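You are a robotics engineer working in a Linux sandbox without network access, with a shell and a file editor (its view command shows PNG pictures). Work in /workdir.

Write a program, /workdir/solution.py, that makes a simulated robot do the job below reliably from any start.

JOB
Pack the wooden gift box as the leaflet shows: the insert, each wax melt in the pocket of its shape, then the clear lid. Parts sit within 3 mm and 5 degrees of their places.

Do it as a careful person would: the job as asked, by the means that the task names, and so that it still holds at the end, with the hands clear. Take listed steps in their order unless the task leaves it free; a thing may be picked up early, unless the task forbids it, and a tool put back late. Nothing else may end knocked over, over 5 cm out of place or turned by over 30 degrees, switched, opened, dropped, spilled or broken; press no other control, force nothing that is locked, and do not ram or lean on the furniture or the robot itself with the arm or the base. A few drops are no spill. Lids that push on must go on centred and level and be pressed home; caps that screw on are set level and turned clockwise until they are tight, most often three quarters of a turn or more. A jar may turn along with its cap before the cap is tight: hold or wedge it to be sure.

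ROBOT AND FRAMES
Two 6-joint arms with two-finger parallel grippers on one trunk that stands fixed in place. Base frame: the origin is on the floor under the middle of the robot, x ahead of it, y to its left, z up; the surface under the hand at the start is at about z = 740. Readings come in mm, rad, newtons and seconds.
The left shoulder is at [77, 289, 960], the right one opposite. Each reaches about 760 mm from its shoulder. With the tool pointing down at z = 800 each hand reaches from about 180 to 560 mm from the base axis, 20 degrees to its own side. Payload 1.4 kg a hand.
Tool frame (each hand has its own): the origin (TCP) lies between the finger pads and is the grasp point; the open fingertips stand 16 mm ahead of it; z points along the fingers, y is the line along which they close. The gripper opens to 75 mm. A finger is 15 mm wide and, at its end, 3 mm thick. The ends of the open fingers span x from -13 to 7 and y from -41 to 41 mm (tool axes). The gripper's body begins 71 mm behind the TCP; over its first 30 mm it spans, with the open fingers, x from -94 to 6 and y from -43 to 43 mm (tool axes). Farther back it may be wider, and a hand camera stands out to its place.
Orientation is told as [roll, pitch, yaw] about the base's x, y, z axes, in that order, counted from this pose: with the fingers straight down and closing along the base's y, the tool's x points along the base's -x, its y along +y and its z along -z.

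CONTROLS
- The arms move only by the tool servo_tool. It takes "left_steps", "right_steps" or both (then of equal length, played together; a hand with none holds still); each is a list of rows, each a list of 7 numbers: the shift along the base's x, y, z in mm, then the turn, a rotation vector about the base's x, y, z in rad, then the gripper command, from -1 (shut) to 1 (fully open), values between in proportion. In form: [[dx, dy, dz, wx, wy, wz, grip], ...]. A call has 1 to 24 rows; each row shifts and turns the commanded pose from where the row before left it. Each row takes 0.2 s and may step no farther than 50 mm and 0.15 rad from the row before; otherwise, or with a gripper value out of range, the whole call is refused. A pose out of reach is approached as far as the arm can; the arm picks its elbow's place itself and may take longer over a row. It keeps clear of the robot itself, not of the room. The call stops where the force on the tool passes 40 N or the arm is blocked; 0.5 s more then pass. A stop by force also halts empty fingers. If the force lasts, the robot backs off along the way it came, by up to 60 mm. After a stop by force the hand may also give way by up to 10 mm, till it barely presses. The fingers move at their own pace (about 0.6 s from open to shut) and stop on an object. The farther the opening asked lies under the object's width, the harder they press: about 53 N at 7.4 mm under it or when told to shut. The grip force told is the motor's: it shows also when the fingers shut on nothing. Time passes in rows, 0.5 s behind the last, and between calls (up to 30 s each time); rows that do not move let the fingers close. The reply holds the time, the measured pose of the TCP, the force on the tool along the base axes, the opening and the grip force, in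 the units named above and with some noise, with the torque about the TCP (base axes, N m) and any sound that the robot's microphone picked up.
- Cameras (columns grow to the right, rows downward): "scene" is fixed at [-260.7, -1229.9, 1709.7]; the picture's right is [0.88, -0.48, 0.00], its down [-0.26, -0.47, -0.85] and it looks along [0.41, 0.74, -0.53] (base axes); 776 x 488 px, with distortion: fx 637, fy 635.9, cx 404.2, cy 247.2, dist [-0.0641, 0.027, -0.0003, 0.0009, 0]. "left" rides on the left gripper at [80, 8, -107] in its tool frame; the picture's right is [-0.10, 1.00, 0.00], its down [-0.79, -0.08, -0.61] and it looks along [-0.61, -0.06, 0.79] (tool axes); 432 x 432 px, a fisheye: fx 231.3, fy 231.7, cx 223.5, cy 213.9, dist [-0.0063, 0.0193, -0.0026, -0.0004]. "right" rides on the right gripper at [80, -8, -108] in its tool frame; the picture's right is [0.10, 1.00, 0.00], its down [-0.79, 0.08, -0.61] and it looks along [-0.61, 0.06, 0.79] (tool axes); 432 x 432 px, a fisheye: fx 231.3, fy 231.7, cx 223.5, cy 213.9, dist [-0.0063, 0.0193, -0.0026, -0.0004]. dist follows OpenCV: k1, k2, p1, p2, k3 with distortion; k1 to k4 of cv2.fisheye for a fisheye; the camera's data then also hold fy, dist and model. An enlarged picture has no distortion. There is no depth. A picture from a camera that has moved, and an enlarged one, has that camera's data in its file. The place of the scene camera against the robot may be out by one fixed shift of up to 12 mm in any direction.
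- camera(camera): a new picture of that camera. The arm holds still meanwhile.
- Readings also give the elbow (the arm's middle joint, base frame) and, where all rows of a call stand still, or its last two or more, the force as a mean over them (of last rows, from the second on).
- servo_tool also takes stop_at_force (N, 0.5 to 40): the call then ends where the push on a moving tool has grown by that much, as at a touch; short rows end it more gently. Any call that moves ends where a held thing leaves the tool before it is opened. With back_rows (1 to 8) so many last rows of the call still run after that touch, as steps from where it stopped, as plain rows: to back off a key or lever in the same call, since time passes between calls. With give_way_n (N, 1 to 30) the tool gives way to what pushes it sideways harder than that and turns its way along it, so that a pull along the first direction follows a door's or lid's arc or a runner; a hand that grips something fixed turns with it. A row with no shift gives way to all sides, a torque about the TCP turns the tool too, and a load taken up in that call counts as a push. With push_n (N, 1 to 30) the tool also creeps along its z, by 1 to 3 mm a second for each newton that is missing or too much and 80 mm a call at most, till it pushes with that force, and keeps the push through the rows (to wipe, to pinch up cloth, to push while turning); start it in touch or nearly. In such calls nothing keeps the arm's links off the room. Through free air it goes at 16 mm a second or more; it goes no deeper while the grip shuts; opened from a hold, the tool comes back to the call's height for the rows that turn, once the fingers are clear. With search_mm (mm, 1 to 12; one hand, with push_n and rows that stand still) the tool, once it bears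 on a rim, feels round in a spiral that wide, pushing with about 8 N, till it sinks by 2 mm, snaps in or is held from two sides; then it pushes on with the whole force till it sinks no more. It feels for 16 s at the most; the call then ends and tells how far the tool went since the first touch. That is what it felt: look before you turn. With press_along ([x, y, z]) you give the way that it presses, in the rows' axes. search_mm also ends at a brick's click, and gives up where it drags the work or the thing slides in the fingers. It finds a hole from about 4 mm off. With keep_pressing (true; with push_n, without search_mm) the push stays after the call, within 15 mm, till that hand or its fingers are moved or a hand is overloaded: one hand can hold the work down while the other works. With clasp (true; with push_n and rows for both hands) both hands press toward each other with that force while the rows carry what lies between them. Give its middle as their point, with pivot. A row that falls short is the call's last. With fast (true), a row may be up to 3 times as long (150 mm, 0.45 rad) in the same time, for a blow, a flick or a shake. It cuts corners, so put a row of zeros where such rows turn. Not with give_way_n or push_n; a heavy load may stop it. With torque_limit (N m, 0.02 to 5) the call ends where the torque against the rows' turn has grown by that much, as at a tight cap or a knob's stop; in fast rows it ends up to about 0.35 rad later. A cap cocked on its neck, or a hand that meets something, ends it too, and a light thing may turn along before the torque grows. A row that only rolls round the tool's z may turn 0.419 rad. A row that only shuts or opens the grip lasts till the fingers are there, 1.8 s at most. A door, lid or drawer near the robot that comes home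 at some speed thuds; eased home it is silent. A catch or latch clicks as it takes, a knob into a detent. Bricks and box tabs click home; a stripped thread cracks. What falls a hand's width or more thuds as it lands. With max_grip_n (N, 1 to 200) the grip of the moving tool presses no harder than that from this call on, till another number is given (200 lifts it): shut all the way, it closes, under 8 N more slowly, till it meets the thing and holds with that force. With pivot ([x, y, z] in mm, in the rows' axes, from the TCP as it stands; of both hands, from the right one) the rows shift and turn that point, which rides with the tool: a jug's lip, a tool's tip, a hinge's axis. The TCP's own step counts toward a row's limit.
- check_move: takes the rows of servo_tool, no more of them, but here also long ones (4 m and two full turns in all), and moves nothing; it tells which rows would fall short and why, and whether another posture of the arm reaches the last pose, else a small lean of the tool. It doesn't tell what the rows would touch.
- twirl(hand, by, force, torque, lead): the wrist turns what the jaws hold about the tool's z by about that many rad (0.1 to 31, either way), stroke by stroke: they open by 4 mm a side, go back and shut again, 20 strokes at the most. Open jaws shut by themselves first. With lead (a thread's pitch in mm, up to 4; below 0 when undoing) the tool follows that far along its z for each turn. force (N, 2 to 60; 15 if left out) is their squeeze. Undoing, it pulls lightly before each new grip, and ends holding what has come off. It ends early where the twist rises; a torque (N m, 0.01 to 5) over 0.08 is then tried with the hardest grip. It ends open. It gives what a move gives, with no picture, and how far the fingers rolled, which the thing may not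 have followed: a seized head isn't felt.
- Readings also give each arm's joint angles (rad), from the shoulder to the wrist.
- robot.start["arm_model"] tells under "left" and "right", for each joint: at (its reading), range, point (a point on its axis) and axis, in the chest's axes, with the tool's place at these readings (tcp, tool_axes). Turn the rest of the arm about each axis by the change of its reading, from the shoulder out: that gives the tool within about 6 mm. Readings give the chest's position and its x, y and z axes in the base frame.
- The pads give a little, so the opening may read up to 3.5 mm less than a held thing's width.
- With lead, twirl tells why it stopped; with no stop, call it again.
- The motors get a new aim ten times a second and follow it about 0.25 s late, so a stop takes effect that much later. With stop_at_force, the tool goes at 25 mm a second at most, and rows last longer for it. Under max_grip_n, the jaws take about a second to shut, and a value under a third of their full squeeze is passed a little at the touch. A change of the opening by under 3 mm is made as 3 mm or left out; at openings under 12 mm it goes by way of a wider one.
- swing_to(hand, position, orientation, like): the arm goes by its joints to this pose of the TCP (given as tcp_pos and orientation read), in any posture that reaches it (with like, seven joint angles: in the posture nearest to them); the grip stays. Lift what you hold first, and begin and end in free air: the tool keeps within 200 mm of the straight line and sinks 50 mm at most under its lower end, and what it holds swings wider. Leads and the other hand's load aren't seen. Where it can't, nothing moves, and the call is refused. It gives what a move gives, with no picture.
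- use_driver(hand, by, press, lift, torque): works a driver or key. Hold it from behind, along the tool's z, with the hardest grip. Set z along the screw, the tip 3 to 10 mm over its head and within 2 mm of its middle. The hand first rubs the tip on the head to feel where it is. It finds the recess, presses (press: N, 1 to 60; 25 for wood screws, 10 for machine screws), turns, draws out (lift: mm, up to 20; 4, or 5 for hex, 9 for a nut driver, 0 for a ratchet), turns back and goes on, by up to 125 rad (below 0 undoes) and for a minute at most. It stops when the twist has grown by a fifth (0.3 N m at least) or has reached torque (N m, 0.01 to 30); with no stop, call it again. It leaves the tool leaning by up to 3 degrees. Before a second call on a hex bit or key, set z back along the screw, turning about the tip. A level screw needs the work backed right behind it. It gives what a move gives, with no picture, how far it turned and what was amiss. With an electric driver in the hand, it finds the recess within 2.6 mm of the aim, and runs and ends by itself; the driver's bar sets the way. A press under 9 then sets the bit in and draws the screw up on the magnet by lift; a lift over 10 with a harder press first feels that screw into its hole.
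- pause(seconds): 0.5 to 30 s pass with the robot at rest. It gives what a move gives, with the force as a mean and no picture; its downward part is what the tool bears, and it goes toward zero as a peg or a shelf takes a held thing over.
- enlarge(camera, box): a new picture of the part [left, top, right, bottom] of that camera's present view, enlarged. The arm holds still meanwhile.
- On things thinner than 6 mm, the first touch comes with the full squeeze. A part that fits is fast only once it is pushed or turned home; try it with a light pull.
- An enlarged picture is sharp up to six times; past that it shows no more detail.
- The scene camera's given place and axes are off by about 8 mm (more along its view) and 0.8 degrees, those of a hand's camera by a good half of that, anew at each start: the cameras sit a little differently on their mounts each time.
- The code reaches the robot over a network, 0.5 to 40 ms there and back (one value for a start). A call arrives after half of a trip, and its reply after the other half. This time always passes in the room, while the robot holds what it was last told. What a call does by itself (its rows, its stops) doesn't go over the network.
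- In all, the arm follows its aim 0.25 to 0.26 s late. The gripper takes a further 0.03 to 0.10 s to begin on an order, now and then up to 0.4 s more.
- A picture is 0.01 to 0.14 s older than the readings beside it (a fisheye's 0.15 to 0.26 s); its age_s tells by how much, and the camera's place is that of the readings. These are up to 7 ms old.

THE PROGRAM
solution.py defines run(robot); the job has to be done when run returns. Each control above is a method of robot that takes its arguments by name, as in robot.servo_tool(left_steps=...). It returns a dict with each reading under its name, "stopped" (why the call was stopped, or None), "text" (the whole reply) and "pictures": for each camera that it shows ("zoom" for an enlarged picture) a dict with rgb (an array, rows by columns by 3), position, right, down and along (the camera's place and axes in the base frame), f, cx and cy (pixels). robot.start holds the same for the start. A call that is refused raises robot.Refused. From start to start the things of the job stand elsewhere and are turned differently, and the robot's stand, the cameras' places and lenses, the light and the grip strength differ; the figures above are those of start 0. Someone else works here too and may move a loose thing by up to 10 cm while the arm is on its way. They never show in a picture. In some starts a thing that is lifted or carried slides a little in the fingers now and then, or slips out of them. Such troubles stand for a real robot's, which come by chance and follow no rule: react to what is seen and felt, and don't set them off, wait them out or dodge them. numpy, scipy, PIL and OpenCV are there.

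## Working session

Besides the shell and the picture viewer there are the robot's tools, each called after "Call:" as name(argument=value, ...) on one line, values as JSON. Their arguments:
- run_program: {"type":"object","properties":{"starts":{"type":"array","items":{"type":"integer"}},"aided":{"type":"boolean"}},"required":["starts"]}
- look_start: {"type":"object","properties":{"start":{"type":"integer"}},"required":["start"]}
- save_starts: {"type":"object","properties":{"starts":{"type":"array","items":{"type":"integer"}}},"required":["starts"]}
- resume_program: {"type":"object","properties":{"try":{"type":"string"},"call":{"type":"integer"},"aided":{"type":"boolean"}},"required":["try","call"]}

Start 0 reads:
time_s: 0.0
left_tcp_pos: [317.1, 106.1, 954.2]
left_orientation: [0.002, -0.009, -0.01]
left_wrist_force: [-0.2, 0.0, -0.1]
left_moment: [-0.02, 0.03, -0.02]
left_finger_gap: 74.9
left_gripper_force: 0.1
left_joint angles: [0.576, 0.328, 0.0, 1.543, 1.264, 1.578, 0.565]
left_elbow: [148.0, 243.0, 1210.2]
right_tcp_pos: [327.1, -223.1, 952.6]
right_orientation: [-0.007, -0.002, 0.005]
right_wrist_force: [1.4, -1.1, 0.5]
right_moment: [-0.01, -0.01, -0.01]
right_finger_gap: 74.9
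right_gripper_force: 0.1
right_joint angles: [0.246, 0.188, 0.0, 1.726, 1.225, 1.578, 0.243]
right_elbow: [128.0, -283.1, 1218.9]
chest position: [0.0, 0.1, 960.1]
chest axes: [[1.0, 0.0, 0.0], [0.0, 1.0, 0.0], [0.0, 0.0, 1.0]]
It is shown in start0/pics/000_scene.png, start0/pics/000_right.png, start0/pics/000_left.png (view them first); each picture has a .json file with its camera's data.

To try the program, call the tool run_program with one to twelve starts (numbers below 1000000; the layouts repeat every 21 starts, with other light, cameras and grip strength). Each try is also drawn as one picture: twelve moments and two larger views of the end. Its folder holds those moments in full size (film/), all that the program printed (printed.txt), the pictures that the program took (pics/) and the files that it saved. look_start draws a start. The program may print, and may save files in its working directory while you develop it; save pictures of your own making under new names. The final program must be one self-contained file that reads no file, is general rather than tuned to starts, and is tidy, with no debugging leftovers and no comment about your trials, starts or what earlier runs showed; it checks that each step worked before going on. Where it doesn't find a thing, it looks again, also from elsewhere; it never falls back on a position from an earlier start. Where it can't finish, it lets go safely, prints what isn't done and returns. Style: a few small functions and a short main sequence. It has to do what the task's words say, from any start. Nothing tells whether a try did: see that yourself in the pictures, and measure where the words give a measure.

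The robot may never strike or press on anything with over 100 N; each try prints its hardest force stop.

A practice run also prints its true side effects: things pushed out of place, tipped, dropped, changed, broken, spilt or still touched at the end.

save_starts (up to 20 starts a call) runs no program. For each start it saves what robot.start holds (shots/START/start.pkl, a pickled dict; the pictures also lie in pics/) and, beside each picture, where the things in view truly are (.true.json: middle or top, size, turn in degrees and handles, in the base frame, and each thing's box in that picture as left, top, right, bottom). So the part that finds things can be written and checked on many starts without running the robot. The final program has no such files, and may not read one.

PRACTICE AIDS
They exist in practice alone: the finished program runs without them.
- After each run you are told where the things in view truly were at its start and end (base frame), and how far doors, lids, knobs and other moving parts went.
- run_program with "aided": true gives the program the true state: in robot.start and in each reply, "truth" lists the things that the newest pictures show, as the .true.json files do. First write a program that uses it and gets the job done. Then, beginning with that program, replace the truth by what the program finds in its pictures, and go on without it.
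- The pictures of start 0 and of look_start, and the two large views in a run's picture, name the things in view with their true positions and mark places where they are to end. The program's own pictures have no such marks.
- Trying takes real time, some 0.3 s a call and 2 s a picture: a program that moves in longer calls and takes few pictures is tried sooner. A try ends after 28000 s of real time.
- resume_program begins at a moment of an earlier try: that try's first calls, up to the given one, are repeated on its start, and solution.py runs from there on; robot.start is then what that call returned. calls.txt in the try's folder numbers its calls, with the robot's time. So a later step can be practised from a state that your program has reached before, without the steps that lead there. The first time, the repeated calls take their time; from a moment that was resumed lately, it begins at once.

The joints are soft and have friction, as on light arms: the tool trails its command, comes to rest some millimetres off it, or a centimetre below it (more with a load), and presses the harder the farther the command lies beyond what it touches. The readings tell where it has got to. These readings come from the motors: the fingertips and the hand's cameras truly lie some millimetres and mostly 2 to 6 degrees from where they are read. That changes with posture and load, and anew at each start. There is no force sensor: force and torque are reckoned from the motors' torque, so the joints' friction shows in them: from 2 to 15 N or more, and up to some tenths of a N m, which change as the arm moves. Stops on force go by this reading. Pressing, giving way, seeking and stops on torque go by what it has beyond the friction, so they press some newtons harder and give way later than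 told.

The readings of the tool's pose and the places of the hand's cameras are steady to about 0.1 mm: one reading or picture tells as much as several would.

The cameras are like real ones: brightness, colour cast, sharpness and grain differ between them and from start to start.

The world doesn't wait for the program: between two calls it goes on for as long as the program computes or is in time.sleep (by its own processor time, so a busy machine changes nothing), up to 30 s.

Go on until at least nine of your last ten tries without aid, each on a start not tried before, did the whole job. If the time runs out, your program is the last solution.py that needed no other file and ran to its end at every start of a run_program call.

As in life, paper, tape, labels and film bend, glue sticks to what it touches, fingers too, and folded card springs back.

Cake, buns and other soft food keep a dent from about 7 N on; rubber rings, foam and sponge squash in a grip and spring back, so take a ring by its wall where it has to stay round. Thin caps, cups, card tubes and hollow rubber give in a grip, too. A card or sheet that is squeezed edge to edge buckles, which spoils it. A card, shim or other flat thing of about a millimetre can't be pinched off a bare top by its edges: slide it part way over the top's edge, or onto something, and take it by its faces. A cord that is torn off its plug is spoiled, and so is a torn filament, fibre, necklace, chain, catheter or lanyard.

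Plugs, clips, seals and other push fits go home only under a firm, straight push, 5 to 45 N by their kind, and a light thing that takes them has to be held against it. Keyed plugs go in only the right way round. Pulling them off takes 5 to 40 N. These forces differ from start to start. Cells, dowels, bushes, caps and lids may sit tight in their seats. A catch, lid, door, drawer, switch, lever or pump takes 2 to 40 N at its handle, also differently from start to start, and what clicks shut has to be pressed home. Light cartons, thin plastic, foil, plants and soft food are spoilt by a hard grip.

```bash
cd /workdir; ls -laR . | head -50; cat start0/pics/*.json; nproc; free -g; python3 -c "import cv2, numpy, scipy; print(cv2.__version__, numpy.__version__, scipy.__version__)"
```

```text
.:
total 16
drwxr-xr-x  4 agent agent 4096 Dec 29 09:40 .
drwxr-xr-x 22 root  root  4096 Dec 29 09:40 ..
drwxr-xr-x  2 agent agent 4096 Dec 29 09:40 pics
drwxr-xr-x  3 agent agent 4096 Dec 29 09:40 start0

./pics:
total 8
drwxr-xr-x 2 agent agent 4096 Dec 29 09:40 .
drwxr-xr-x 4 agent agent 4096 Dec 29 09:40 ..

./start0:
total 12
drwxr-xr-x 3 agent agent 4096 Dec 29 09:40 .
drwxr-xr-x 4 agent agent 4096 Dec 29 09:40 ..
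drwxr-xr-x 2 agent agent 4096 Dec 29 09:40 pics

./start0/pics:
total 1064
drwxr-xr-x 2 agent agent   4096 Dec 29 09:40 .
drwxr-xr-x 3 agent agent   4096 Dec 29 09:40 ..
-rw-r--r-- 1 agent agent    275 Jan  1  1970 000_left.json
-rw-r--r-- 1 agent agent 300807 Jan  1  1970 000_left.png
-rw-r--r-- 1 agent agent    272 Jan  1  1970 000_right.json
-rw-r--r-- 1 agent agent 229419 Jan  1  1970 000_right.png
-rw-r--r-- 1 agent agent    276 Jan  1  1970 000_scene.json
-rw-r--r-- 1 agent agent 529798 Jan  1  1970 000_scene.png
{"position": [235.8, 114.9, 1060.9], "right": [0.1072, 0.9943, 0.0036], "down": [0.7804, -0.0864, 0.6193], "along": [0.6161, -0.0636, -0.7851], "f": 231.3, "cx": 223.5, "cy": 213.9, "fy": 231.7, "dist": [-0.0063, 0.0193, -0.0026, -0.0004], "model": "fisheye", "age_s": 0.189}{"position": [246.9, -230.4, 1060.9], "right": [-0.1027, 0.9947, -0.0065], "down": [0.7855, 0.085, 0.613], "along": [0.6103, 0.0579, -0.79], "f": 231.3, "cx": 223.5, "cy": 213.9, "fy": 231.7, "dist": [-0.0063, 0.0193, -0.0026, -0.0004], "model": "fisheye", "age_s": 0.237}{"position": [-260.7, -1229.9, 1709.7], "right": [0.8771, -0.4802, 0.0], "down": [-0.2564, -0.4683, -0.8455], "along": [0.406, 0.7417, -0.5339], "f": 637.0, "cx": 404.2, "cy": 247.2, "fy": 635.9, "dist": [-0.0641, 0.027, -0.0003, 0.0009, 0], "model": "radial", "age_s": 0.054}2
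               total        used        free      shared  buff/cache   available
Mem:               3           0           3           0           0           3
Swap:              0           0           0
4.12.0 2.3.5 1.16.1
```

View /workdir/start0/pics/000_scene.png

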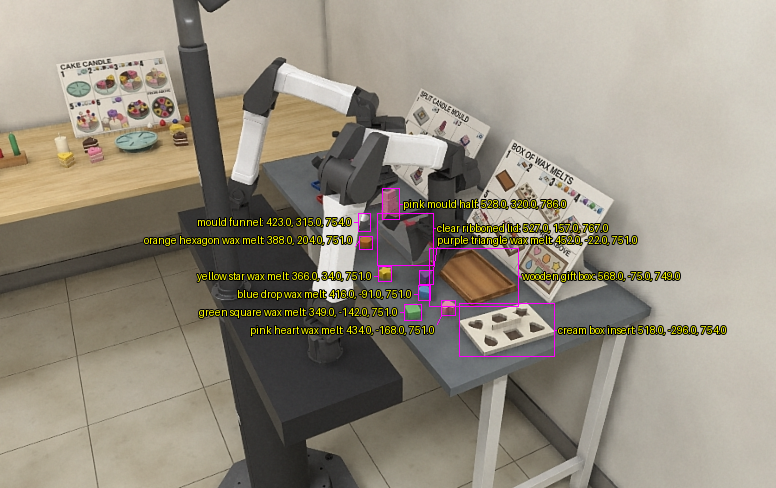

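View /workdir/start0/pics/000_right.png

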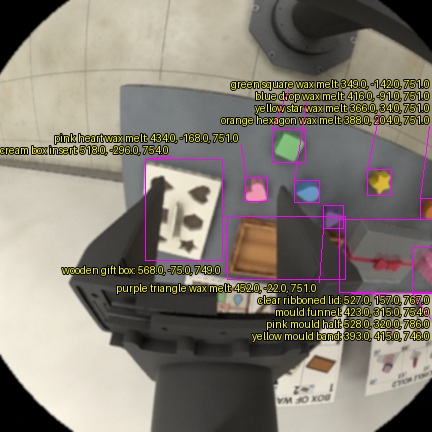

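View /workdir/start0/pics/000_left.png

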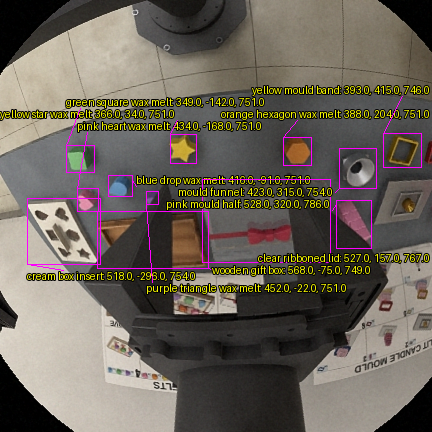

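Call:
save_starts(starts=[0,1,2,3,4,5,6,7,8,9,10,11,12,13,14,15,16,17,18,19])

```text
shots/0: start.pkl, pics/000_scene.true.json, pics/000_right.true.json, pics/000_left.true.json
shots/1: start.pkl, pics/000_scene.true.json, pics/000_right.true.json, pics/000_left.true.json
shots/2: start.pkl, pics/000_scene.true.json, pics/000_right.true.json, pics/000_left.true.json
shots/3: start.pkl, pics/000_scene.true.json, pics/000_right.true.json, pics/000_left.true.json
shots/4: start.pkl, pics/000_scene.true.json, pics/000_right.true.json, pics/000_left.true.json
shots/5: start.pkl, pics/000_scene.true.json, pics/000_right.true.json, pics/000_left.true.json
shots/6: start.pkl, pics/000_scene.true.json, pics/000_right.true.json, pics/000_left.true.json
shots/7: start.pkl, pics/000_scene.true.json, pics/000_right.true.json, pics/000_left.true.json
shots/8: start.pkl, pics/000_scene.true.json, pics/000_right.true.json, pics/000_left.true.json
shots/9: start.pkl, pics/000_scene.true.json, pics/000_right.true.json, pics/000_left.true.json
shots/10: start.pkl, pics/000_scene.true.json, pics/000_right.true.json, pics/000_left.true.json
shots/11: start.pkl, pics/000_scene.true.json, pics/000_right.true.json, pics/000_left.true.json
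shots/12: start.pkl, pics/000_scene.true.json, pics/000_right.true.json, pics/000_left.true.json
shots/13: start.pkl, pics/000_scene.true.json, pics/000_right.true.json, pics/000_left.true.json
shots/14: start.pkl, pics/000_scene.true.json, pics/000_right.true.json, pics/000_left.true.json
shots/15: start.pkl, pics/000_scene.true.json, pics/000_right.true.json, pics/000_left.true.json
shots/16: start.pkl, pics/000_scene.true.json, pics/000_right.true.json, pics/000_left.true.json
shots/17: start.pkl, pics/000_scene.true.json, pics/000_right.true.json, pics/000_left.true.json
shots/18: start.pkl, pics/000_scene.true.json, pics/000_right.true.json, pics/000_left.true.json
shots/19: start.pkl, pics/000_scene.true.json, pics/000_right.true.json, pics/000_left.true.json
```

Call:
look_start(start=1)

```text
time_s: 0.0
left_tcp_pos: [270.0, 37.1, 954.9]
left_orientation: [0.0, -0.009, -0.011]
left_wrist_force: [0.1, -0.2, -0.9]
left_moment: [0.02, 0.0, 0.02]
left_finger_gap: 75.0
left_gripper_force: 0.0
left_joint angles: [0.806, 0.358, 0.0, 1.501, 1.278, 1.576, 0.796]
left_elbow: [137.9, 219.0, 1207.0]
right_tcp_pos: [294.0, -262.7, 976.6]
right_orientation: [0.012, 0.0, 0.004]
right_wrist_force: [-0.3, -0.1, -0.1]
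right_moment: [0.0, 0.0, -0.01]
right_finger_gap: 75.0
right_gripper_force: 0.0
right_joint angles: [0.127, 0.03, 0.0, 1.808, 1.302, 1.559, 0.124]
right_elbow: [88.1, -296.0, 1224.0]
chest position: [0.1, -0.0, 959.9]
chest axes: [[1.0, 0.0, 0.0], [0.0, 1.0, 0.0], [0.0, 0.0, 1.0]]
pictures: runs/002_start1/pics/000_scene.png, runs/002_start1/pics/000_right.png, runs/002_start1/pics/000_left.png
```

```bash
cd /workdir; ls -R shots/0 runs; cat shots/0/pics/000_scene.true.json; echo; python3 -c "
import pickle
s=pickle.load(open('shots/0/start.pkl','rb'))
for k,v in s.items():
    if k=='pictures':
        for c,p in v.items(): print(c,{a:(b if a!='rgb' else b.shape) for a,b in p.items()})
    else: print(k,repr(v))
"
```

```text
runs:
002_start1

runs/002_start1:
pics

runs/002_start1/pics:
000_left.json
000_left.png
000_right.json
000_right.png
000_scene.json
000_scene.png

shots/0:
pics
start.pkl

shots/0/pics:
000_left.json
000_left.png
000_left.true.json
000_right.json
000_right.png
000_right.true.json
000_scene.json
000_scene.png
000_scene.true.json
{"time_s": 0.0, "things": [{"name": "cream box insert", "centre": [518.0, -296.0, 754.0], "size": [190.0, 124.0, 28.0], "yaw": -5.0, "tilt": 0, "foot_top_z": [740.0, 768.0], "box": [459, 303, 554, 356]}, {"name": "pink heart wax melt", "centre": [434.0, -168.0, 751.0], "size": [36.0, 34.0, 22.0], "yaw": 159.0, "tilt": 0, "foot_top_z": [740.0, 762.0], "box": [441, 300, 455, 315]}, {"name": "orange hexagon wax melt", "centre": [388.0, 204.0, 751.0], "size": [39.0, 34.0, 22.0], "yaw": -90.0, "tilt": 0, "foot_top_z": [740.0, 762.0], "box": [359, 236, 372, 249]}, {"name": "yellow star wax melt", "centre": [366.0, 34.0, 751.0], "size": [39.0, 37.0, 22.0], "yaw": -151.0, "tilt": 0, "foot_top_z": [740.0, 762.0], "box": [378, 266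, 391, 281]}, {"name": "blue drop wax melt", "centre": [416.0, -91.0, 751.0], "size": [29.0, 40.0, 22.0], "yaw": -172.0, "tilt": 0, "foot_top_z": [740.0, 762.0], "box": [418, 285, 430, 300]}, {"name": "green square wax melt", "centre": [349.0, -142.0, 751.0], "size": [33.0, 33.0, 22.0], "yaw": -12.0, "tilt": 0, "foot_top_z": [740.0, 762.0], "box": [404, 304, 421, 320]}, {"name": "purple triangle wax melt", "centre": [452.0, -22.0, 751.0], "size": [38.0, 33.0, 22.0], "yaw": 25.0, "tilt": 0, "foot_top_z": [740.0, 762.0], "box": [419, 270, 433, 284]}, {"name": "clear ribboned lid", "centre": [527.0, 157.0, 767.0], "size": [212.0, 146.0, 54.0], "yaw": -90.0, "tilt": 0, "foot_top_z": [740.0, 794.0], "box": [377, 213, 433, 265]}, {"name": "mould funnel", "centre": [423.0, 315.0, 754.0], "size": [54.0, 54.0, 28.0], "yaw": -80.0, "tilt": 0, "foot_top_z": [740.0, 768.0], "box": [358, 213, 370, 231]}, {"name": "pink mould half", "centre": [528.0, 320.0, 786.0], "size": [29.0, 50.0, 92.0], "yaw": -70.0, "tilt": 0, "foot_top_z": [740.0, 832.0], "box": [382, 188, 399, 219]}, {"name": "wooden gift box", "centre": [568.0, -75.0, 749.0], "size": [212.0, 146.0, 18.0], "yaw": -90.0, "tilt": 0, "foot_top_z": [740.0, 758.0], "box": [429, 248, 518, 306]}, {"name": "yellow mould band", "centre": [393.0, 415.0, 746.0], "size": [57.0, 49.0, 12.0], "yaw": -99.0, "tilt": 0, "foot_top_z": [740.0, 752.0]}]}
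stopped None
text 'time_s: 0.0\nleft_tcp_pos: [317.1, 106.1, 954.2]\nleft_orientation: [0.002, -0.009, -0.01]\nleft_wrist_force: [-0.2, 0.0, -0.1]\nleft_moment: [-0.02, 0.03, -0.02]\nleft_finger_gap: 74.9\nleft_gripper_force: 0.1\nleft_joint angles: [0.576, 0.328, 0.0, 1.543, 1.264, 1.578, 0.565]\nleft_elbow: [148.0, 243.0, 1210.2]\nright_tcp_pos: [327.1, -223.1, 952.6]\nright_orientation: [-0.007, -0.002, 0.005]\nright_wrist_force: [1.4, -1.1, 0.5]\nright_moment: [-0.01, -0.01, -0.01]\nright_finger_gap: 74.9\nright_gripper_force: 0.1\nright_joint angles: [0.246, 0.188, 0.0, 1.726, 1.225, 1.578, 0.243]\nright_elbow: [128.0, -283.1, 1218.9]\nchest position: [0.0, 0.1, 960.1]\nchest axes: [[1.0, 0.0, 0.0], [0.0, 1.0, 0.0], [0.0, 0.0, 1.0]]'
time_s 0.0
left_tcp_pos [317.1, 106.1, 954.2]
left_orientation [0.002, -0.009, -0.01]
left_wrist_force [-0.2, 0.0, -0.1]
left_moment [-0.02, 0.03, -0.02]
left_finger_gap 74.9
left_gripper_force 0.1
left_joint angles [0.576, 0.328, 0.0, 1.543, 1.264, 1.578, 0.565]
left_elbow [148.0, 243.0, 1210.2]
right_tcp_pos [327.1, -223.1, 952.6]
right_orientation [-0.007, -0.002, 0.005]
right_wrist_force [1.4, -1.1, 0.5]
right_moment [-0.01, -0.01, -0.01]
right_finger_gap 74.9
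right_gripper_force 0.1
right_joint angles [0.246, 0.188, 0.0, 1.726, 1.225, 1.578, 0.243]
right_elbow [128.0, -283.1, 1218.9]
chest position [0.0, 0.1, 960.1]
chest axes [[1.0, 0.0, 0.0], [0.0, 1.0, 0.0], [0.0, 0.0, 1.0]]
scene {'position': array([ -260.7, -1229.9,  1709.7]), 'right': array([ 0.8771, -0.4802,  0.    ]), 'down': array([-0.2564, -0.4683, -0.8455]), 'along': array([ 0.406 ,  0.7417, -0.5339]), 'f': 637.0, 'cx': 404.2, 'cy': 247.2, 'fy': 635.9, 'dist': array([-0.0641,  0.027 , -0.0003,  0.0009,  0.    ]), 'model': 'radial', 'age_s': 0.054, 'rgb': (488, 776, 3)}
right {'position': array([ 246.9, -230.4, 1060.9]), 'right': array([-0.1027,  0.9947, -0.0065]), 'down': array([0.7855, 0.085 , 0.613 ]), 'along': array([ 0.6103,  0.0579, -0.79  ]), 'f': 231.3, 'cx': 223.5, 'cy': 213.9, 'fy': 231.7, 'dist': array([-0.0063,  0.0193, -0.0026, -0.0004]), 'model': 'fisheye', 'age_s': 0.237, 'rgb': (432, 432, 3)}
left {'position': array([ 235.8,  114.9, 1060.9]), 'right': array([0.1072, 0.9943, 0.0036]), 'down': array([ 0.7804, -0.0864,  0.6193]), 'along': array([ 0.6161, -0.0636, -0.7851]), 'f': 231.3, 'cx': 223.5, 'cy': 213.9, 'fy': 231.7, 'dist': array([-0.0063,  0.0193, -0.0026, -0.0004]), 'model': 'fisheye', 'age_s': 0.189, 'rgb': (432, 432, 3)}
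arm_model {'left': {'at': [0.57666, 0.3276, 0.0, 1.54305, 1.26414, 1.5776, 0.56618], 'range': [[-2.58309, 3.01942], [-1.53589, 2.05949], [0.0, 0.0], [0.03491, 3.05433], [-1.53589, 1.53589], [0.03491, 3.10669], [-2.05949, 2.05949]], 'point': [[60.0, 300.0, -40.9], [76.8, 289.1, 0.0], [76.8, 289.1, 0.0], [148.0, 242.8, 250.0], [359.0, 105.5, 234.9], [392.6, 83.7, 161.2], [359.8, 105.3, 125.6]], 'axis': [[0.0, 0.0, -1.0], [0.5452, 0.8383, 0.0], [0.0, 0.0, 0.0], [0.5452, 0.8383, 0.0], [0.5452, 0.8383, 0.0], [0.8383, -0.5452, 0.007], [-0.0096, -0.002, 1.0]], 'slides': [False, False, False, False, False, False, False], 'tcp': [317.1, 106.0, -5.8], 'tool_axes': [[-0.9999, 0.0104, -0.0096], [0.0104, 0.9999, 0.0021], [0.0096, 0.002, -1.0]]}, 'right': {'at': [0.24679, 0.18937, 0.0, 1.72665, 1.22557, 1.57778, 0.24243], 'range': [[-2.58309, 3.01942], [-1.53589, 2.05949], [0.0, 0.0], [0.03491, 3.05433], [-1.53589, 1.53589], [0.03491, 3.10669], [-2.05949, 2.05949]], 'point': [[60.0, -300.0, -40.9], [79.4, -295.1, 0.0], [79.4, -295.1, 0.0], [127.6, -282.9, 259.3], [370.8, -221.7, 232.8], [409.1, -212.0, 158.8], [370.9, -221.9, 123.5]], 'axis': [[0.0, 0.0, 1.0], [-0.2443, 0.9697, 0.0], [0.0, 0.0, 0.0], [-0.2443, 0.9697, 0.0], [-0.2443, 0.9697, 0.0], [-0.9697, -0.2443, 0.0], [0.0017, -0.0067, -1.0]], 'slides': [False, False, False, False, False, False, False], 'tcp': [327.1, -223.0, -7.5], 'tool_axes': [[-1.0, -0.0045, -0.0017], [-0.0045, 1.0, -0.0067], [0.0017, -0.0067, -1.0]]}}
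```

View /workdir/runs/002_start1/pics/000_scene.png

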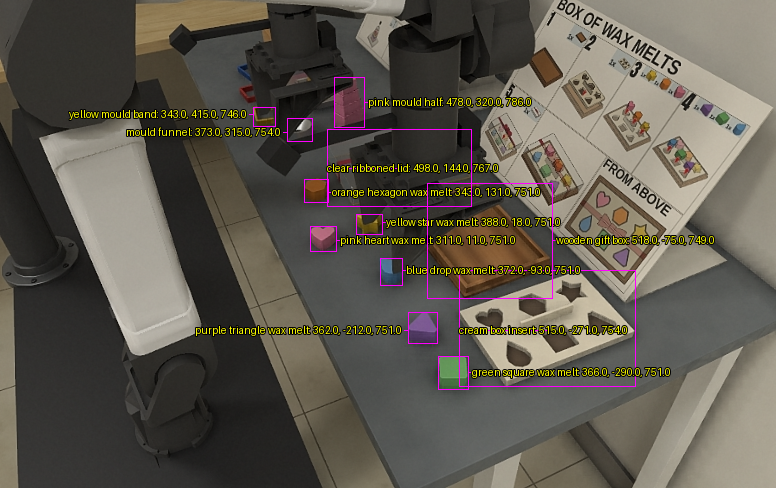

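```bash
cd /workdir; mkdir -p v; cat > /tmp/a.py <<'E'
import pickle, json, numpy as np, cv2, glob
for s in range(20):
    st=pickle.load(open(f'shots/{s}/start.pkl','rb'))
    th={}
    for f in glob.glob(f'shots/{s}/pics/*.true.json'):
        for t in json.load(open(f))['things']: th[t['name']]=t
    p=st['pictures']['scene']
    print(s,'cam',p['position'],p['f'],p['rgb'].shape,st['pictures']['left']['f'],st['pictures']['left']['rgb'].shape,'L',st['left_tcp_pos'],'R',st['right_tcp_pos'],st['chest position'])
    for n,t in sorted(th.items()): print('    ',n,t['centre'],t['size'],t['yaw'])
E
python3 /tmp/a.py | head -100; python3 /tmp/a.py | grep cam
cat > /tmp/b.py <<'E'
import pickle, json, numpy as np, cv2, glob
ims=[]
for s in range(20):
    st=pickle.load(open(f'shots/{s}/start.pkl','rb'))
    im=cv2.resize(st['pictures']['scene']['rgb'][:,:,::-1],(582,366),interpolation=cv2.INTER_AREA).copy()
    cv2.putText(im,str(s),(5,25),0,1,(0,0,255),2)
    ims.append(im)
cv2.imwrite('v/a.png',np.vstack([np.hstack(ims[i:i+3]) for i in range(0,9,3)]))
cv2.imwrite('v/b.png',np.vstack([np.hstack(ims[i:i+3]) for i in range(9,18,3)]))
E
python3 /tmp/b.py
```

```text
0 cam [ -260.7 -1229.9  1709.7] 637.0 (488, 776, 3) 231.3 (432, 432, 3) L [317.1, 106.1, 954.2] R [327.1, -223.1, 952.6] [0.0, 0.1, 960.1]
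     blue drop wax melt [416.0, -91.0, 751.0] [29.0, 40.0, 22.0] -172.0
     clear ribboned lid [527.0, 157.0, 767.0] [212.0, 146.0, 54.0] -90.0
     cream box insert [518.0, -296.0, 754.0] [190.0, 124.0, 28.0] -5.0
     green square wax melt [349.0, -142.0, 751.0] [33.0, 33.0, 22.0] -12.0
     mould funnel [423.0, 315.0, 754.0] [54.0, 54.0, 28.0] -80.0
     orange hexagon wax melt [388.0, 204.0, 751.0] [39.0, 34.0, 22.0] -90.0
     pink heart wax melt [434.0, -168.0, 751.0] [36.0, 34.0, 22.0] 159.0
     pink mould half [528.0, 320.0, 786.0] [29.0, 50.0, 92.0] -70.0
     purple triangle wax melt [452.0, -22.0, 751.0] [38.0, 33.0, 22.0] 25.0
     wooden gift box [568.0, -75.0, 749.0] [212.0, 146.0, 18.0] -90.0
     yellow mould band [393.0, 415.0, 746.0] [57.0, 49.0, 12.0] -99.0
     yellow star wax melt [366.0, 34.0, 751.0] [39.0, 37.0, 22.0] -151.0
1 cam [ 113.  -692.5 1379.9] 637.0 (488, 776, 3) 231.3 (432, 432, 3) L [270.0, 37.1, 954.9] R [294.0, -262.7, 976.6] [0.1, -0.0, 959.9]
     blue drop wax melt [372.0, -93.0, 751.0] [29.0, 40.0, 22.0] 18.0
     clear ribboned lid [498.0, 144.0, 767.0] [212.0, 146.0, 54.0] -5.0
     cream box insert [515.0, -271.0, 754.0] [190.0, 124.0, 28.0] -2.0
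     green square wax melt [366.0, -290.0, 751.0] [33.0, 33.0, 22.0] 154.0
     mould funnel [373.0, 315.0, 754.0] [54.0, 54.0, 28.0] -80.0
     orange hexagon wax melt [343.0, 131.0, 751.0] [39.0, 34.0, 22.0] 179.0
     pink heart wax melt [311.0, 11.0, 751.0] [36.0, 34.0, 22.0] -24.0
     pink mould half [478.0, 320.0, 786.0] [29.0, 50.0, 92.0] -70.0
     purple triangle wax melt [362.0, -212.0, 751.0] [38.0, 33.0, 22.0] 86.0
     wooden gift box [518.0, -75.0, 749.0] [212.0, 146.0, 18.0] -90.0
     yellow mould band [343.0, 415.0, 746.0] [57.0, 49.0, 12.0] -99.0
     yellow star wax melt [388.0, 18.0, 751.0] [39.0, 37.0, 22.0] 54.0
2 cam [ 160.1  623.6 1497.8] 534.8 (488, 776, 3) 231.3 (432, 432, 3) L [346.8, 189.5, 953.6] R [268.3, -44.0, 955.3] [0.1, -0.1, 960.0]
     blue drop wax melt [363.0, -90.0, 751.0] [29.0, 40.0, 22.0] -29.0
     clear ribboned lid [511.0, 289.0, 767.0] [212.0, 146.0, 54.0] 2.0
     cream box insert [547.0, -131.0, 754.0] [190.0, 124.0, 28.0] -5.0
     green square wax melt [357.0, -173.0, 751.0] [33.0, 33.0, 22.0] -92.0
     mould funnel [423.0, 465.0, 754.0] [54.0, 54.0, 28.0] -80.0
     orange hexagon wax melt [346.0, 340.0, 751.0] [39.0, 34.0, 22.0] -91.0
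     pink heart wax melt [411.0, 86.0, 751.0] [36.0, 34.0, 22.0] 62.0
     pink mould half [528.0, 470.0, 786.0] [29.0, 50.0, 92.0] -70.0
     purple triangle wax melt [333.0, 218.0, 751.0] [38.0, 33.0, 22.0] -79.0
     wooden gift box [568.0, 75.0, 749.0] [212.0, 146.0, 18.0] -90.0
     yellow mould band [393.0, 565.0, 746.0] [57.0, 49.0, 12.0] -99.0
     yellow star wax melt [433.0, 172.0, 751.0] [39.0, 37.0, 22.0] 171.0
3 cam [ 207.2 -104.1 1744.4] 534.9 (488, 776, 3) 231.3 (432, 432, 3) L [321.8, 78.0, 956.2] R [368.1, -245.5, 952.8] [0.0, -0.0, 959.9]
     blue drop wax melt [392.0, 98.0, 751.0] [29.0, 40.0, 22.0] -126.0
     clear ribboned lid [508.0, 224.0, 767.0] [212.0, 146.0, 54.0] 1.0
     cream box insert [521.0, -258.0, 754.0] [190.0, 124.0, 28.0] -1.0
     green square wax melt [385.0, -233.0, 751.0] [33.0, 33.0, 22.0] 76.0
     leaflet [733.0, -23.0, 873.0] [420.0, 193.0, 265.0] -90.0
     mould funnel [373.0, 365.0, 754.0] [54.0, 54.0, 28.0] -80.0
     orange hexagon wax melt [392.0, -7.0, 751.0] [39.0, 34.0, 22.0] -56.0
     pink heart wax melt [287.0, -280.0, 751.0] [36.0, 34.0, 22.0] 157.0
     pink mould half [478.0, 370.0, 786.0] [29.0, 50.0, 92.0] -70.0
     purple triangle wax melt [364.0, -132.0, 751.0] [38.0, 33.0, 22.0] -96.0
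     wooden gift box [518.0, -25.0, 749.0] [212.0, 146.0, 18.0] -90.0
     yellow mould band [343.0, 465.0, 746.0] [57.0, 49.0, 12.0] -99.0
     yellow star wax melt [328.0, -54.0, 751.0] [39.0, 37.0, 22.0] -91.0
4 cam [ -145.6 -1177.4  1849.4] 637.0 (488, 776, 3) 231.3 (432, 432, 3) L [270.9, 24.4, 955.3] R [320.9, -283.4, 1009.0] [-0.1, 0.1, 960.1]
     blue drop wax melt [367.0, -220.0, 751.0] [29.0, 40.0, 22.0] 124.0
     clear ribboned lid [512.0, 210.0, 767.0] [212.0, 146.0, 54.0] -7.0
     cream box insert [560.0, -256.0, 754.0] [190.0, 124.0, 28.0] -1.0
     green square wax melt [421.0, -151.0, 751.0] [33.0, 33.0, 22.0] -76.0
     mould funnel [423.0, 365.0, 754.0] [54.0, 54.0, 28.0] -80.0
     orange hexagon wax melt [356.0, -74.0, 751.0] [39.0, 34.0, 22.0] 60.0
     pink heart wax melt [433.0, -77.0, 751.0] [36.0, 34.0, 22.0] -119.0
     purple triangle wax melt [439.0, 44.0, 751.0] [38.0, 33.0, 22.0] -153.0
     wooden gift box [568.0, -25.0, 749.0] [212.0, 146.0, 18.0] -90.0
     yellow star wax melt [340.0, 120.0, 751.0] [39.0, 37.0, 22.0] -105.0
5 cam [ 328.8 -607.6 1426.3] 634.3 (488, 776, 3) 231.3 (432, 432, 3) L [346.5, 187.0, 953.0] R [305.4, -129.0, 982.5] [-0.0, 0.1, 960.0]
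     blue drop wax melt [524.0, 126.0, 751.0] [29.0, 40.0, 22.0] -87.0
     clear ribboned lid [644.0, 262.0, 767.0] [212.0, 146.0, 54.0] 16.0
     cream box insert [576.0, -174.0, 754.0] [190.0, 124.0, 28.0] 1.0
     green square wax melt [431.0, -170.0, 751.0] [33.0, 33.0, 22.0] 78.0
     mould funnel [523.0, 415.0, 754.0] [54.0, 54.0, 28.0] -80.0
     orange hexagon wax melt [469.0, 232.0, 751.0] [39.0, 34.0, 22.0] -32.0
     pink heart wax melt [518.0, -65.0, 751.0] [36.0, 34.0, 22.0] 177.0
     pink mould half [628.0, 420.0, 786.0] [29.0, 50.0, 92.0] -70.0
     purple triangle wax melt [450.0, -18.0, 751.0] [38.0, 33.0, 22.0] 21.0
     wooden gift box [668.0, 25.0, 749.0] [212.0, 146.0, 18.0] -90.0
     yellow mould band [493.0, 515.0, 746.0] [57.0, 49.0, 12.0] -99.0
     yellow star wax melt [486.0, 51.0, 751.0] [39.0, 37.0, 22.0] 85.0
6 cam [ 116.3 -965.3 1515.7] 637.0 (488, 776, 3) 231.3 (432, 432, 3) L [300.9, 146.5, 1021.9] R [292.7, -159.6, 1017.2] [-0.1, 0.1, 959.8]
     blue drop wax melt [403.0, -69.0, 751.0] [29.0, 40.0, 22.0] 165.0
     clear ribboned lid [597.0, 268.0, 767.0] [212.0, 146.0, 54.0] -9.0
     cream box insert [569.0, -212.0, 754.0] [190.0, 124.0, 28.0] 1.0
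     green square wax melt [478.0, -108.0, 751.0] [33.0, 33.0, 22.0] 47.0
     mould funnel [473.0, 415.0, 754.0] [54.0, 54.0, 28.0] -80.0
     orange hexagon wax melt [405.0, 131.0, 751.0] [39.0, 34.0, 22.0] -28.0
     pink heart wax melt [397.0, 64.0, 751.0] [36.0, 34.0, 22.0] -175.0
     purple triangle wax melt [484.0, 87.0, 751.0] [38.0, 33.0, 22.0] 78.0
     wooden gift box [618.0, 25.0, 749.0] [212.0, 146.0, 18.0] -90.0
     yellow star wax melt [473.0, -12.0, 751.0] [39.0, 37.0, 22.0] 55.0
7 cam [ 129.8  529.  1496.9] 589.9 (488, 776, 3) 231.3 (432, 432, 3) L [319.6, 86.0, 954.2] R [286.6, -169.4, 999.0] [0.0, -0.1, 960.0]
     blue drop wax melt [503.0, -121.0, 751.0] [29.0, 40.0, 22.0] -109.0
     clear ribboned lid [609.0, 205.0, 767.0] [212.0, 146.0, 54.0] -4.0
     cream box insert [598.0, -239.0, 754.0] [190.0, 124.0, 28.0] 11.0
     green square wax melt [413.0, -108.0, 751.0] [33.0, 33.0, 22.0] -172.0
     mould funnel [473.0, 365.0, 754.0] [54.0, 54.0, 28.0] -80.0
     orange hexagon wax melt [415.0, 63.0, 751.0] [39.0, 34.0, 22.0] 148.0
     pink heart wax melt [402.0, 169.0, 751.0] [36.0, 34.0, 22.0] -140.0
     pink mould half [578.0, 370.0, 786.0] [29.0, 50.0, 92.0] -70.0
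     purple triangle wax melt [475.0, -17.0, 751.0] [38.0, 33.0, 22.0] -88.0
     wooden gift box [618.0, -25.0, 749.0] [212.0, 146.0, 18.0] -90.0
     yellow star wax melt [447.0, 262.0, 751.0] [39.0, 37.0, 22.0] 173.0
0 cam [ -260.7 -1229.9  1709.7] 637.0 (488, 776, 3) 231.3 (432, 432, 3) L [317.1, 106.1, 954.2] R [327.1, -223.1, 952.6] [0.0, 0.1, 960.1]
1 cam [ 113.  -692.5 1379.9] 637.0 (488, 776, 3) 231.3 (432, 432, 3) L [270.0, 37.1, 954.9] R [294.0, -262.7, 976.6] [0.1, -0.0, 959.9]
2 cam [ 160.1  623.6 1497.8] 534.8 (488, 776, 3) 231.3 (432, 432, 3) L [346.8, 189.5, 953.6] R [268.3, -44.0, 955.3] [0.1, -0.1, 960.0]
3 cam [ 207.2 -104.1 1744.4] 534.9 (488, 776, 3) 231.3 (432, 432, 3) L [321.8, 78.0, 956.2] R [368.1, -245.5, 952.8] [0.0, -0.0, 959.9]
4 cam [ -145.6 -1177.4  1849.4] 637.0 (488, 776, 3) 231.3 (432, 432, 3) L [270.9, 24.4, 955.3] R [320.9, -283.4, 1009.0] [-0.1, 0.1, 960.1]
5 cam [ 328.8 -607.6 1426.3] 634.3 (488, 776, 3) 231.3 (432, 432, 3) L [346.5, 187.0, 953.0] R [305.4, -129.0, 982.5] [-0.0, 0.1, 960.0]
6 cam [ 116.3 -965.3 1515.7] 637.0 (488, 776, 3) 231.3 (432, 432, 3) L [300.9, 146.5, 1021.9] R [292.7, -159.6, 1017.2] [-0.1, 0.1, 959.8]
7 cam [ 129.8  529.  1496.9] 589.9 (488, 776, 3) 231.3 (432, 432, 3) L [319.6, 86.0, 954.2] R [286.6, -169.4, 999.0] [0.0, -0.1, 960.0]
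8 cam [ 380.4 -661.5 1316.1] 570.2 (488, 776, 3) 231.3 (432, 432, 3) L [267.3, 450.4, 995.2] R [293.5, -157.9, 1012.3] [-0.2, -0.1, 959.9]
9 cam [  91.   -26.9 1749.1] 549.6 (488, 776, 3) 231.3 (432, 432, 3) L [336.5, 204.7, 953.1] R [316.5, -96.2, 953.8] [0.0, 0.1, 960.0]
10 cam [ 192.8 -715.5 1392.6] 587.1 (488, 776, 3) 231.3 (432, 432, 3) L [303.0, 129.6, 998.4] R [304.3, -134.5, 953.3] [-0.3, 0.0, 960.1]
11 cam [ 269.3 -596.4 1444.2] 632.9 (488, 776, 3) 231.3 (432, 432, 3) L [352.4, 176.7, 954.1] R [256.2, -90.0, 1013.1] [-0.1, -0.1, 960.1]
12 cam [  36.6 -806.8 1802.1] 637.0 (488, 776, 3) 231.3 (432, 432, 3) L [321.7, 76.8, 954.8] R [306.1, -128.0, 985.5] [-0.1, -0.1, 960.2]
13 cam [ 213.3  691.6 1400.3] 637.0 (488, 776, 3) 231.3 (432, 432, 3) L [296.5, 154.8, 1008.4] R [302.3, -135.1, 953.6] [0.0, -0.1, 960.0]
14 cam [  -29.2 -1117.6  1883.7] 637.0 (488, 776, 3) 231.3 (432, 432, 3) L [336.8, 202.5, 953.8] R [306.3, -134.6, 996.3] [-0.1, 0.1, 960.0]
15 cam [ 284.  -725.4 1378.5] 578.7 (488, 776, 3) 231.3 (432, 432, 3) L [303.5, 389.3, 974.8] R [286.1, -271.7, 1027.2] [-0.0, 0.0, 959.9]
16 cam [ 254.6  713.7 1491.5] 637.0 (488, 776, 3) 231.3 (432, 432, 3) L [278.2, 182.8, 1017.8] R [316.6, -103.5, 954.6] [-0.1, -0.1, 959.9]
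17 cam [  50.3  999.5 1491.7] 637.0 (488, 776, 3) 231.3 (432, 432, 3) L [308.7, 121.7, 998.7] R [308.7, -122.8, 953.3] [-0.0, 0.0, 960.2]
18 cam [   8.7 1380.9 1818. ] 637.0 (488, 776, 3) 231.3 (432, 432, 3) L [360.4, 253.5, 952.7] R [265.7, -62.0, 987.2] [0.1, 0.0, 960.0]
19 cam [ 146.6  -31.  1681.5] 555.8 (488, 776, 3) 231.3 (432, 432, 3) L [351.3, 182.8, 954.7] R [345.8, -187.6, 953.2] [0.0, 0.1, 960.1]Traceback (most recent call last):
  File "/tmp/a.py", line 9, in <module>
    for n,t in sorted(th.items()): print('    ',n,t['centre'],t['size'],t['yaw'])
                                   ~~~~~^^^^^^^^^^^^^^^^^^^^^^^^^^^^^^^^^^^^^^^^^
BrokenPipeError: [Errno 32] Broken pipe
```

View /workdir/v/a.png

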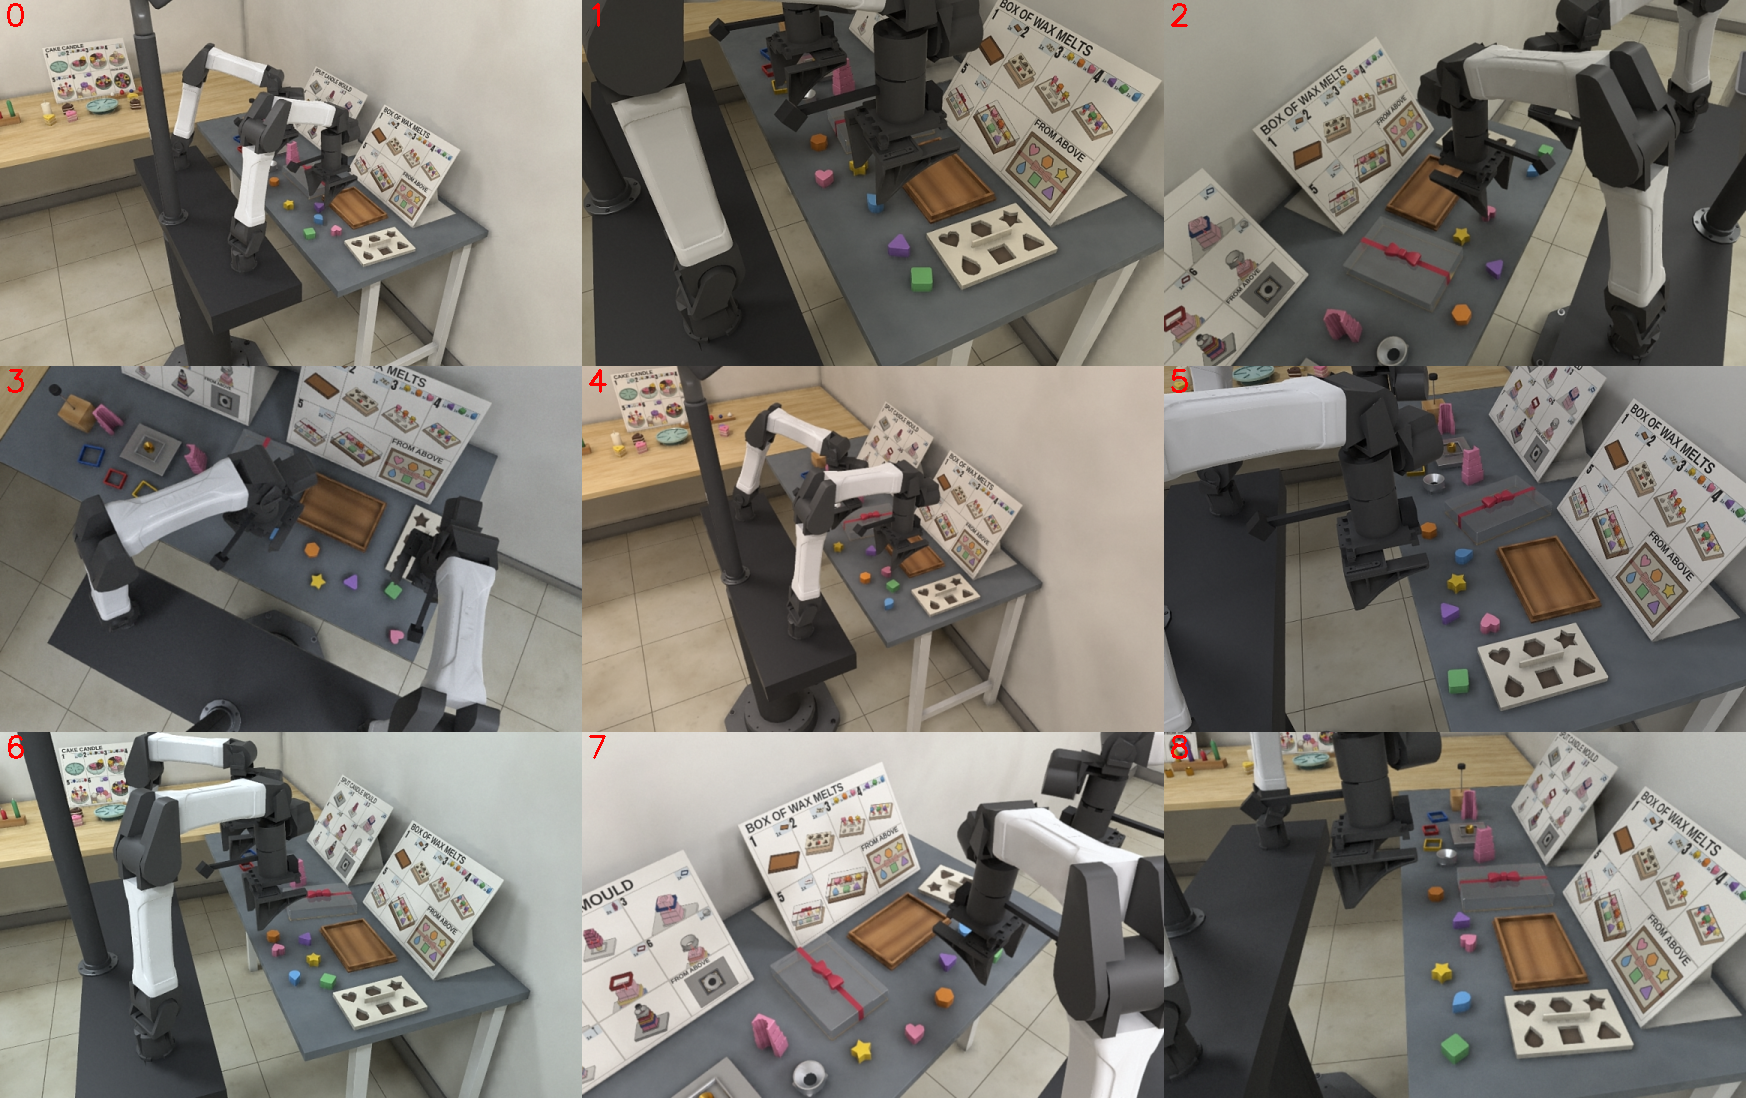

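```bash
cd /workdir; cat > /tmp/a.py <<'E'
import pickle, json, numpy as np, cv2, glob
for s in range(20):
    th={}
    for f in glob.glob(f'shots/{s}/pics/*.true.json'):
        for t in json.load(open(f))['things']: th[t['name']]=t
    o=''
    for k in ['wooden','insert','lid','heart','hexagon','star','drop','square','triangle']:
        t=[t for n,t in th.items() if k in n]
        o+= f" {k[:3]}({t[0]['centre'][0]:.0f},{t[0]['centre'][1]:.0f},{t[0]['yaw']:.0f})" if t else ' ??'
    print(s,o, [t['foot_top_z'][0] for n,t in th.items() if 'wooden' in n])
E
python3 /tmp/a.py
cat > solution.py <<'E'
import numpy as np
def run(robot):
    robot.servo_tool(left_steps=[[0,20,5,0,0,0,1]]*10,right_steps=[[-5,-20,5,0,0,0,1]]*10)
    r=robot.camera(camera='scene')
    print(r.keys())
    print(r.get('truth'))
    for b in ([500,30,776,330],[630,170,760,300],[400,330,600,470],[440,210,600,350],[370,130,540,230]):
        r=robot.enlarge(camera='scene',box=b)
        print({k:(v if k!='rgb' else v.shape) for k,v in r['pictures']['zoom'].items()}, r['text'])
    r=robot.enlarge(camera='right',box=[100,100,300,300])
    print({k:(v if k!='rgb' else v.shape) for k,v in r['pictures']['zoom'].items()}, r['text'])
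    r=robot.enlarge(camera='right',box=[0,0,432,432])
    print({k:(v if k!='rgb' else v.shape) for k,v in r['pictures']['zoom'].items()}, r['text'])
E
```

```text
0  woo(568,-75,-90) ins(518,-296,-5) lid(527,157,-90) hea(434,-168,159) hex(388,204,-90) sta(366,34,-151) dro(416,-91,-172) squ(349,-142,-12) tri(452,-22,25) [740.0]
1  woo(518,-75,-90) ins(515,-271,-2) lid(498,144,-5) hea(311,11,-24) hex(343,131,179) sta(388,18,54) dro(372,-93,18) squ(366,-290,154) tri(362,-212,86) [740.0]
2  woo(568,75,-90) ins(547,-131,-5) lid(511,289,2) hea(411,86,62) hex(346,340,-91) sta(433,172,171) dro(363,-90,-29) squ(357,-173,-92) tri(333,218,-79) [740.0]
3  woo(518,-25,-90) ins(521,-258,-1) lid(508,224,1) hea(287,-280,157) hex(392,-7,-56) sta(328,-54,-91) dro(392,98,-126) squ(385,-233,76) tri(364,-132,-96) [740.0]
4  woo(568,-25,-90) ins(560,-256,-1) lid(512,210,-7) hea(433,-77,-119) hex(356,-74,60) sta(340,120,-105) dro(367,-220,124) squ(421,-151,-76) tri(439,44,-153) [740.0]
5  woo(668,25,-90) ins(576,-174,1) lid(644,262,16) hea(518,-65,177) hex(469,232,-32) sta(486,51,85) dro(524,126,-87) squ(431,-170,78) tri(450,-18,21) [740.0]
6  woo(618,25,-90) ins(569,-212,1) lid(597,268,-9) hea(397,64,-175) hex(405,131,-28) sta(473,-12,55) dro(403,-69,165) squ(478,-108,47) tri(484,87,78) [740.0]
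7  woo(618,-25,-90) ins(598,-239,11) lid(609,205,-4) hea(402,169,-140) hex(415,63,148) sta(447,262,173) dro(503,-121,-109) squ(413,-108,-172) tri(475,-17,-88) [740.0]
8  woo(618,-25,-90) ins(615,-217,-3) lid(595,200,-1) hea(485,8,118) hex(430,195,-70) sta(421,-74,-43) dro(444,-156,130) squ(424,-249,-57) tri(472,79,123) [740.0]
9  woo(468,25,-90) ins(364,-195,-2) lid(423,260,15) hea(291,-87,72) hex(246,166,11) sta(330,102,-6) dro(302,-27,97) squ(236,29,180) tri(234,98,142) [740.0]
10  woo(518,-25,-90) ins(517,-240,7) lid(504,180,5) hea(353,-196,-100) hex(349,251,29) sta(397,-81,119) dro(301,-305,23) squ(306,-34,83) tri(310,185,33) [740.0]
11  woo(568,75,-90) ins(542,-162,-179) lid(548,314,-10) hea(421,-23,-87) hex(425,69,13) sta(389,210,0) dro(457,142,-22) squ(399,-100,-118) tri(341,10,-16) [740.0]
12  woo(568,-75,-90) ins(519,-292,-14) lid(552,153,-2) hea(453,-93,-149) hex(403,73,-72) sta(342,6,-165) dro(391,-60,82) squ(364,-313,80) tri(354,146,60) [740.0]
13  woo(568,-25,-90) ins(493,-232,-5) lid(559,211,94) hea(427,-4,123) hex(385,90,63) sta(347,-239,101) dro(393,250,112) squ(335,-84,-93) tri(340,-26,139) [740.0]
14  woo(568,75,-90) ins(564,-147,6) lid(553,286,-5) hea(390,-188,29) hex(376,206,93) sta(347,131,-105) dro(427,92,6) squ(379,-95,-88) tri(450,-38,89) [740.0]
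15  ?? ins(567,-293,11) lid(553,132,4) hea(404,51,89) hex(471,-155,71) sta(415,-250,-127) dro(411,-334,50) squ(422,-9,53) tri(497,-19,1) []
16  woo(568,125,-90) ins(463,-106,-5) lid(500,359,1) hea(350,299,126) hex(454,103,-156) sta(388,155,-65) dro(345,2,-74) squ(348,65,-80) tri(416,239,-75) [740.0]
17  woo(568,25,-90) ins(551,-183,12) lid(512,243,7) hea(329,217,167) hex(359,81,-19) sta(333,-51,-56) dro(439,49,46) squ(373,-141,171) tri(417,-65,105) [740.0]
18  woo(618,125,-90) ins(588,-97,1) lid(610,338,1) hea(410,54,108) hex(488,37,7) sta(407,335,101) dro(399,131,61) squ(389,-43,133) tri(389,249,160) [740.0]
19  woo(618,-25,-90) ins(616,-217,2) lid(568,180,3) hea(464,-159,-171) hex(405,81,65) sta(424,-24,53) dro(396,227,-164) squ(407,-209,-12) tri(458,-95,154) [740.0]
```

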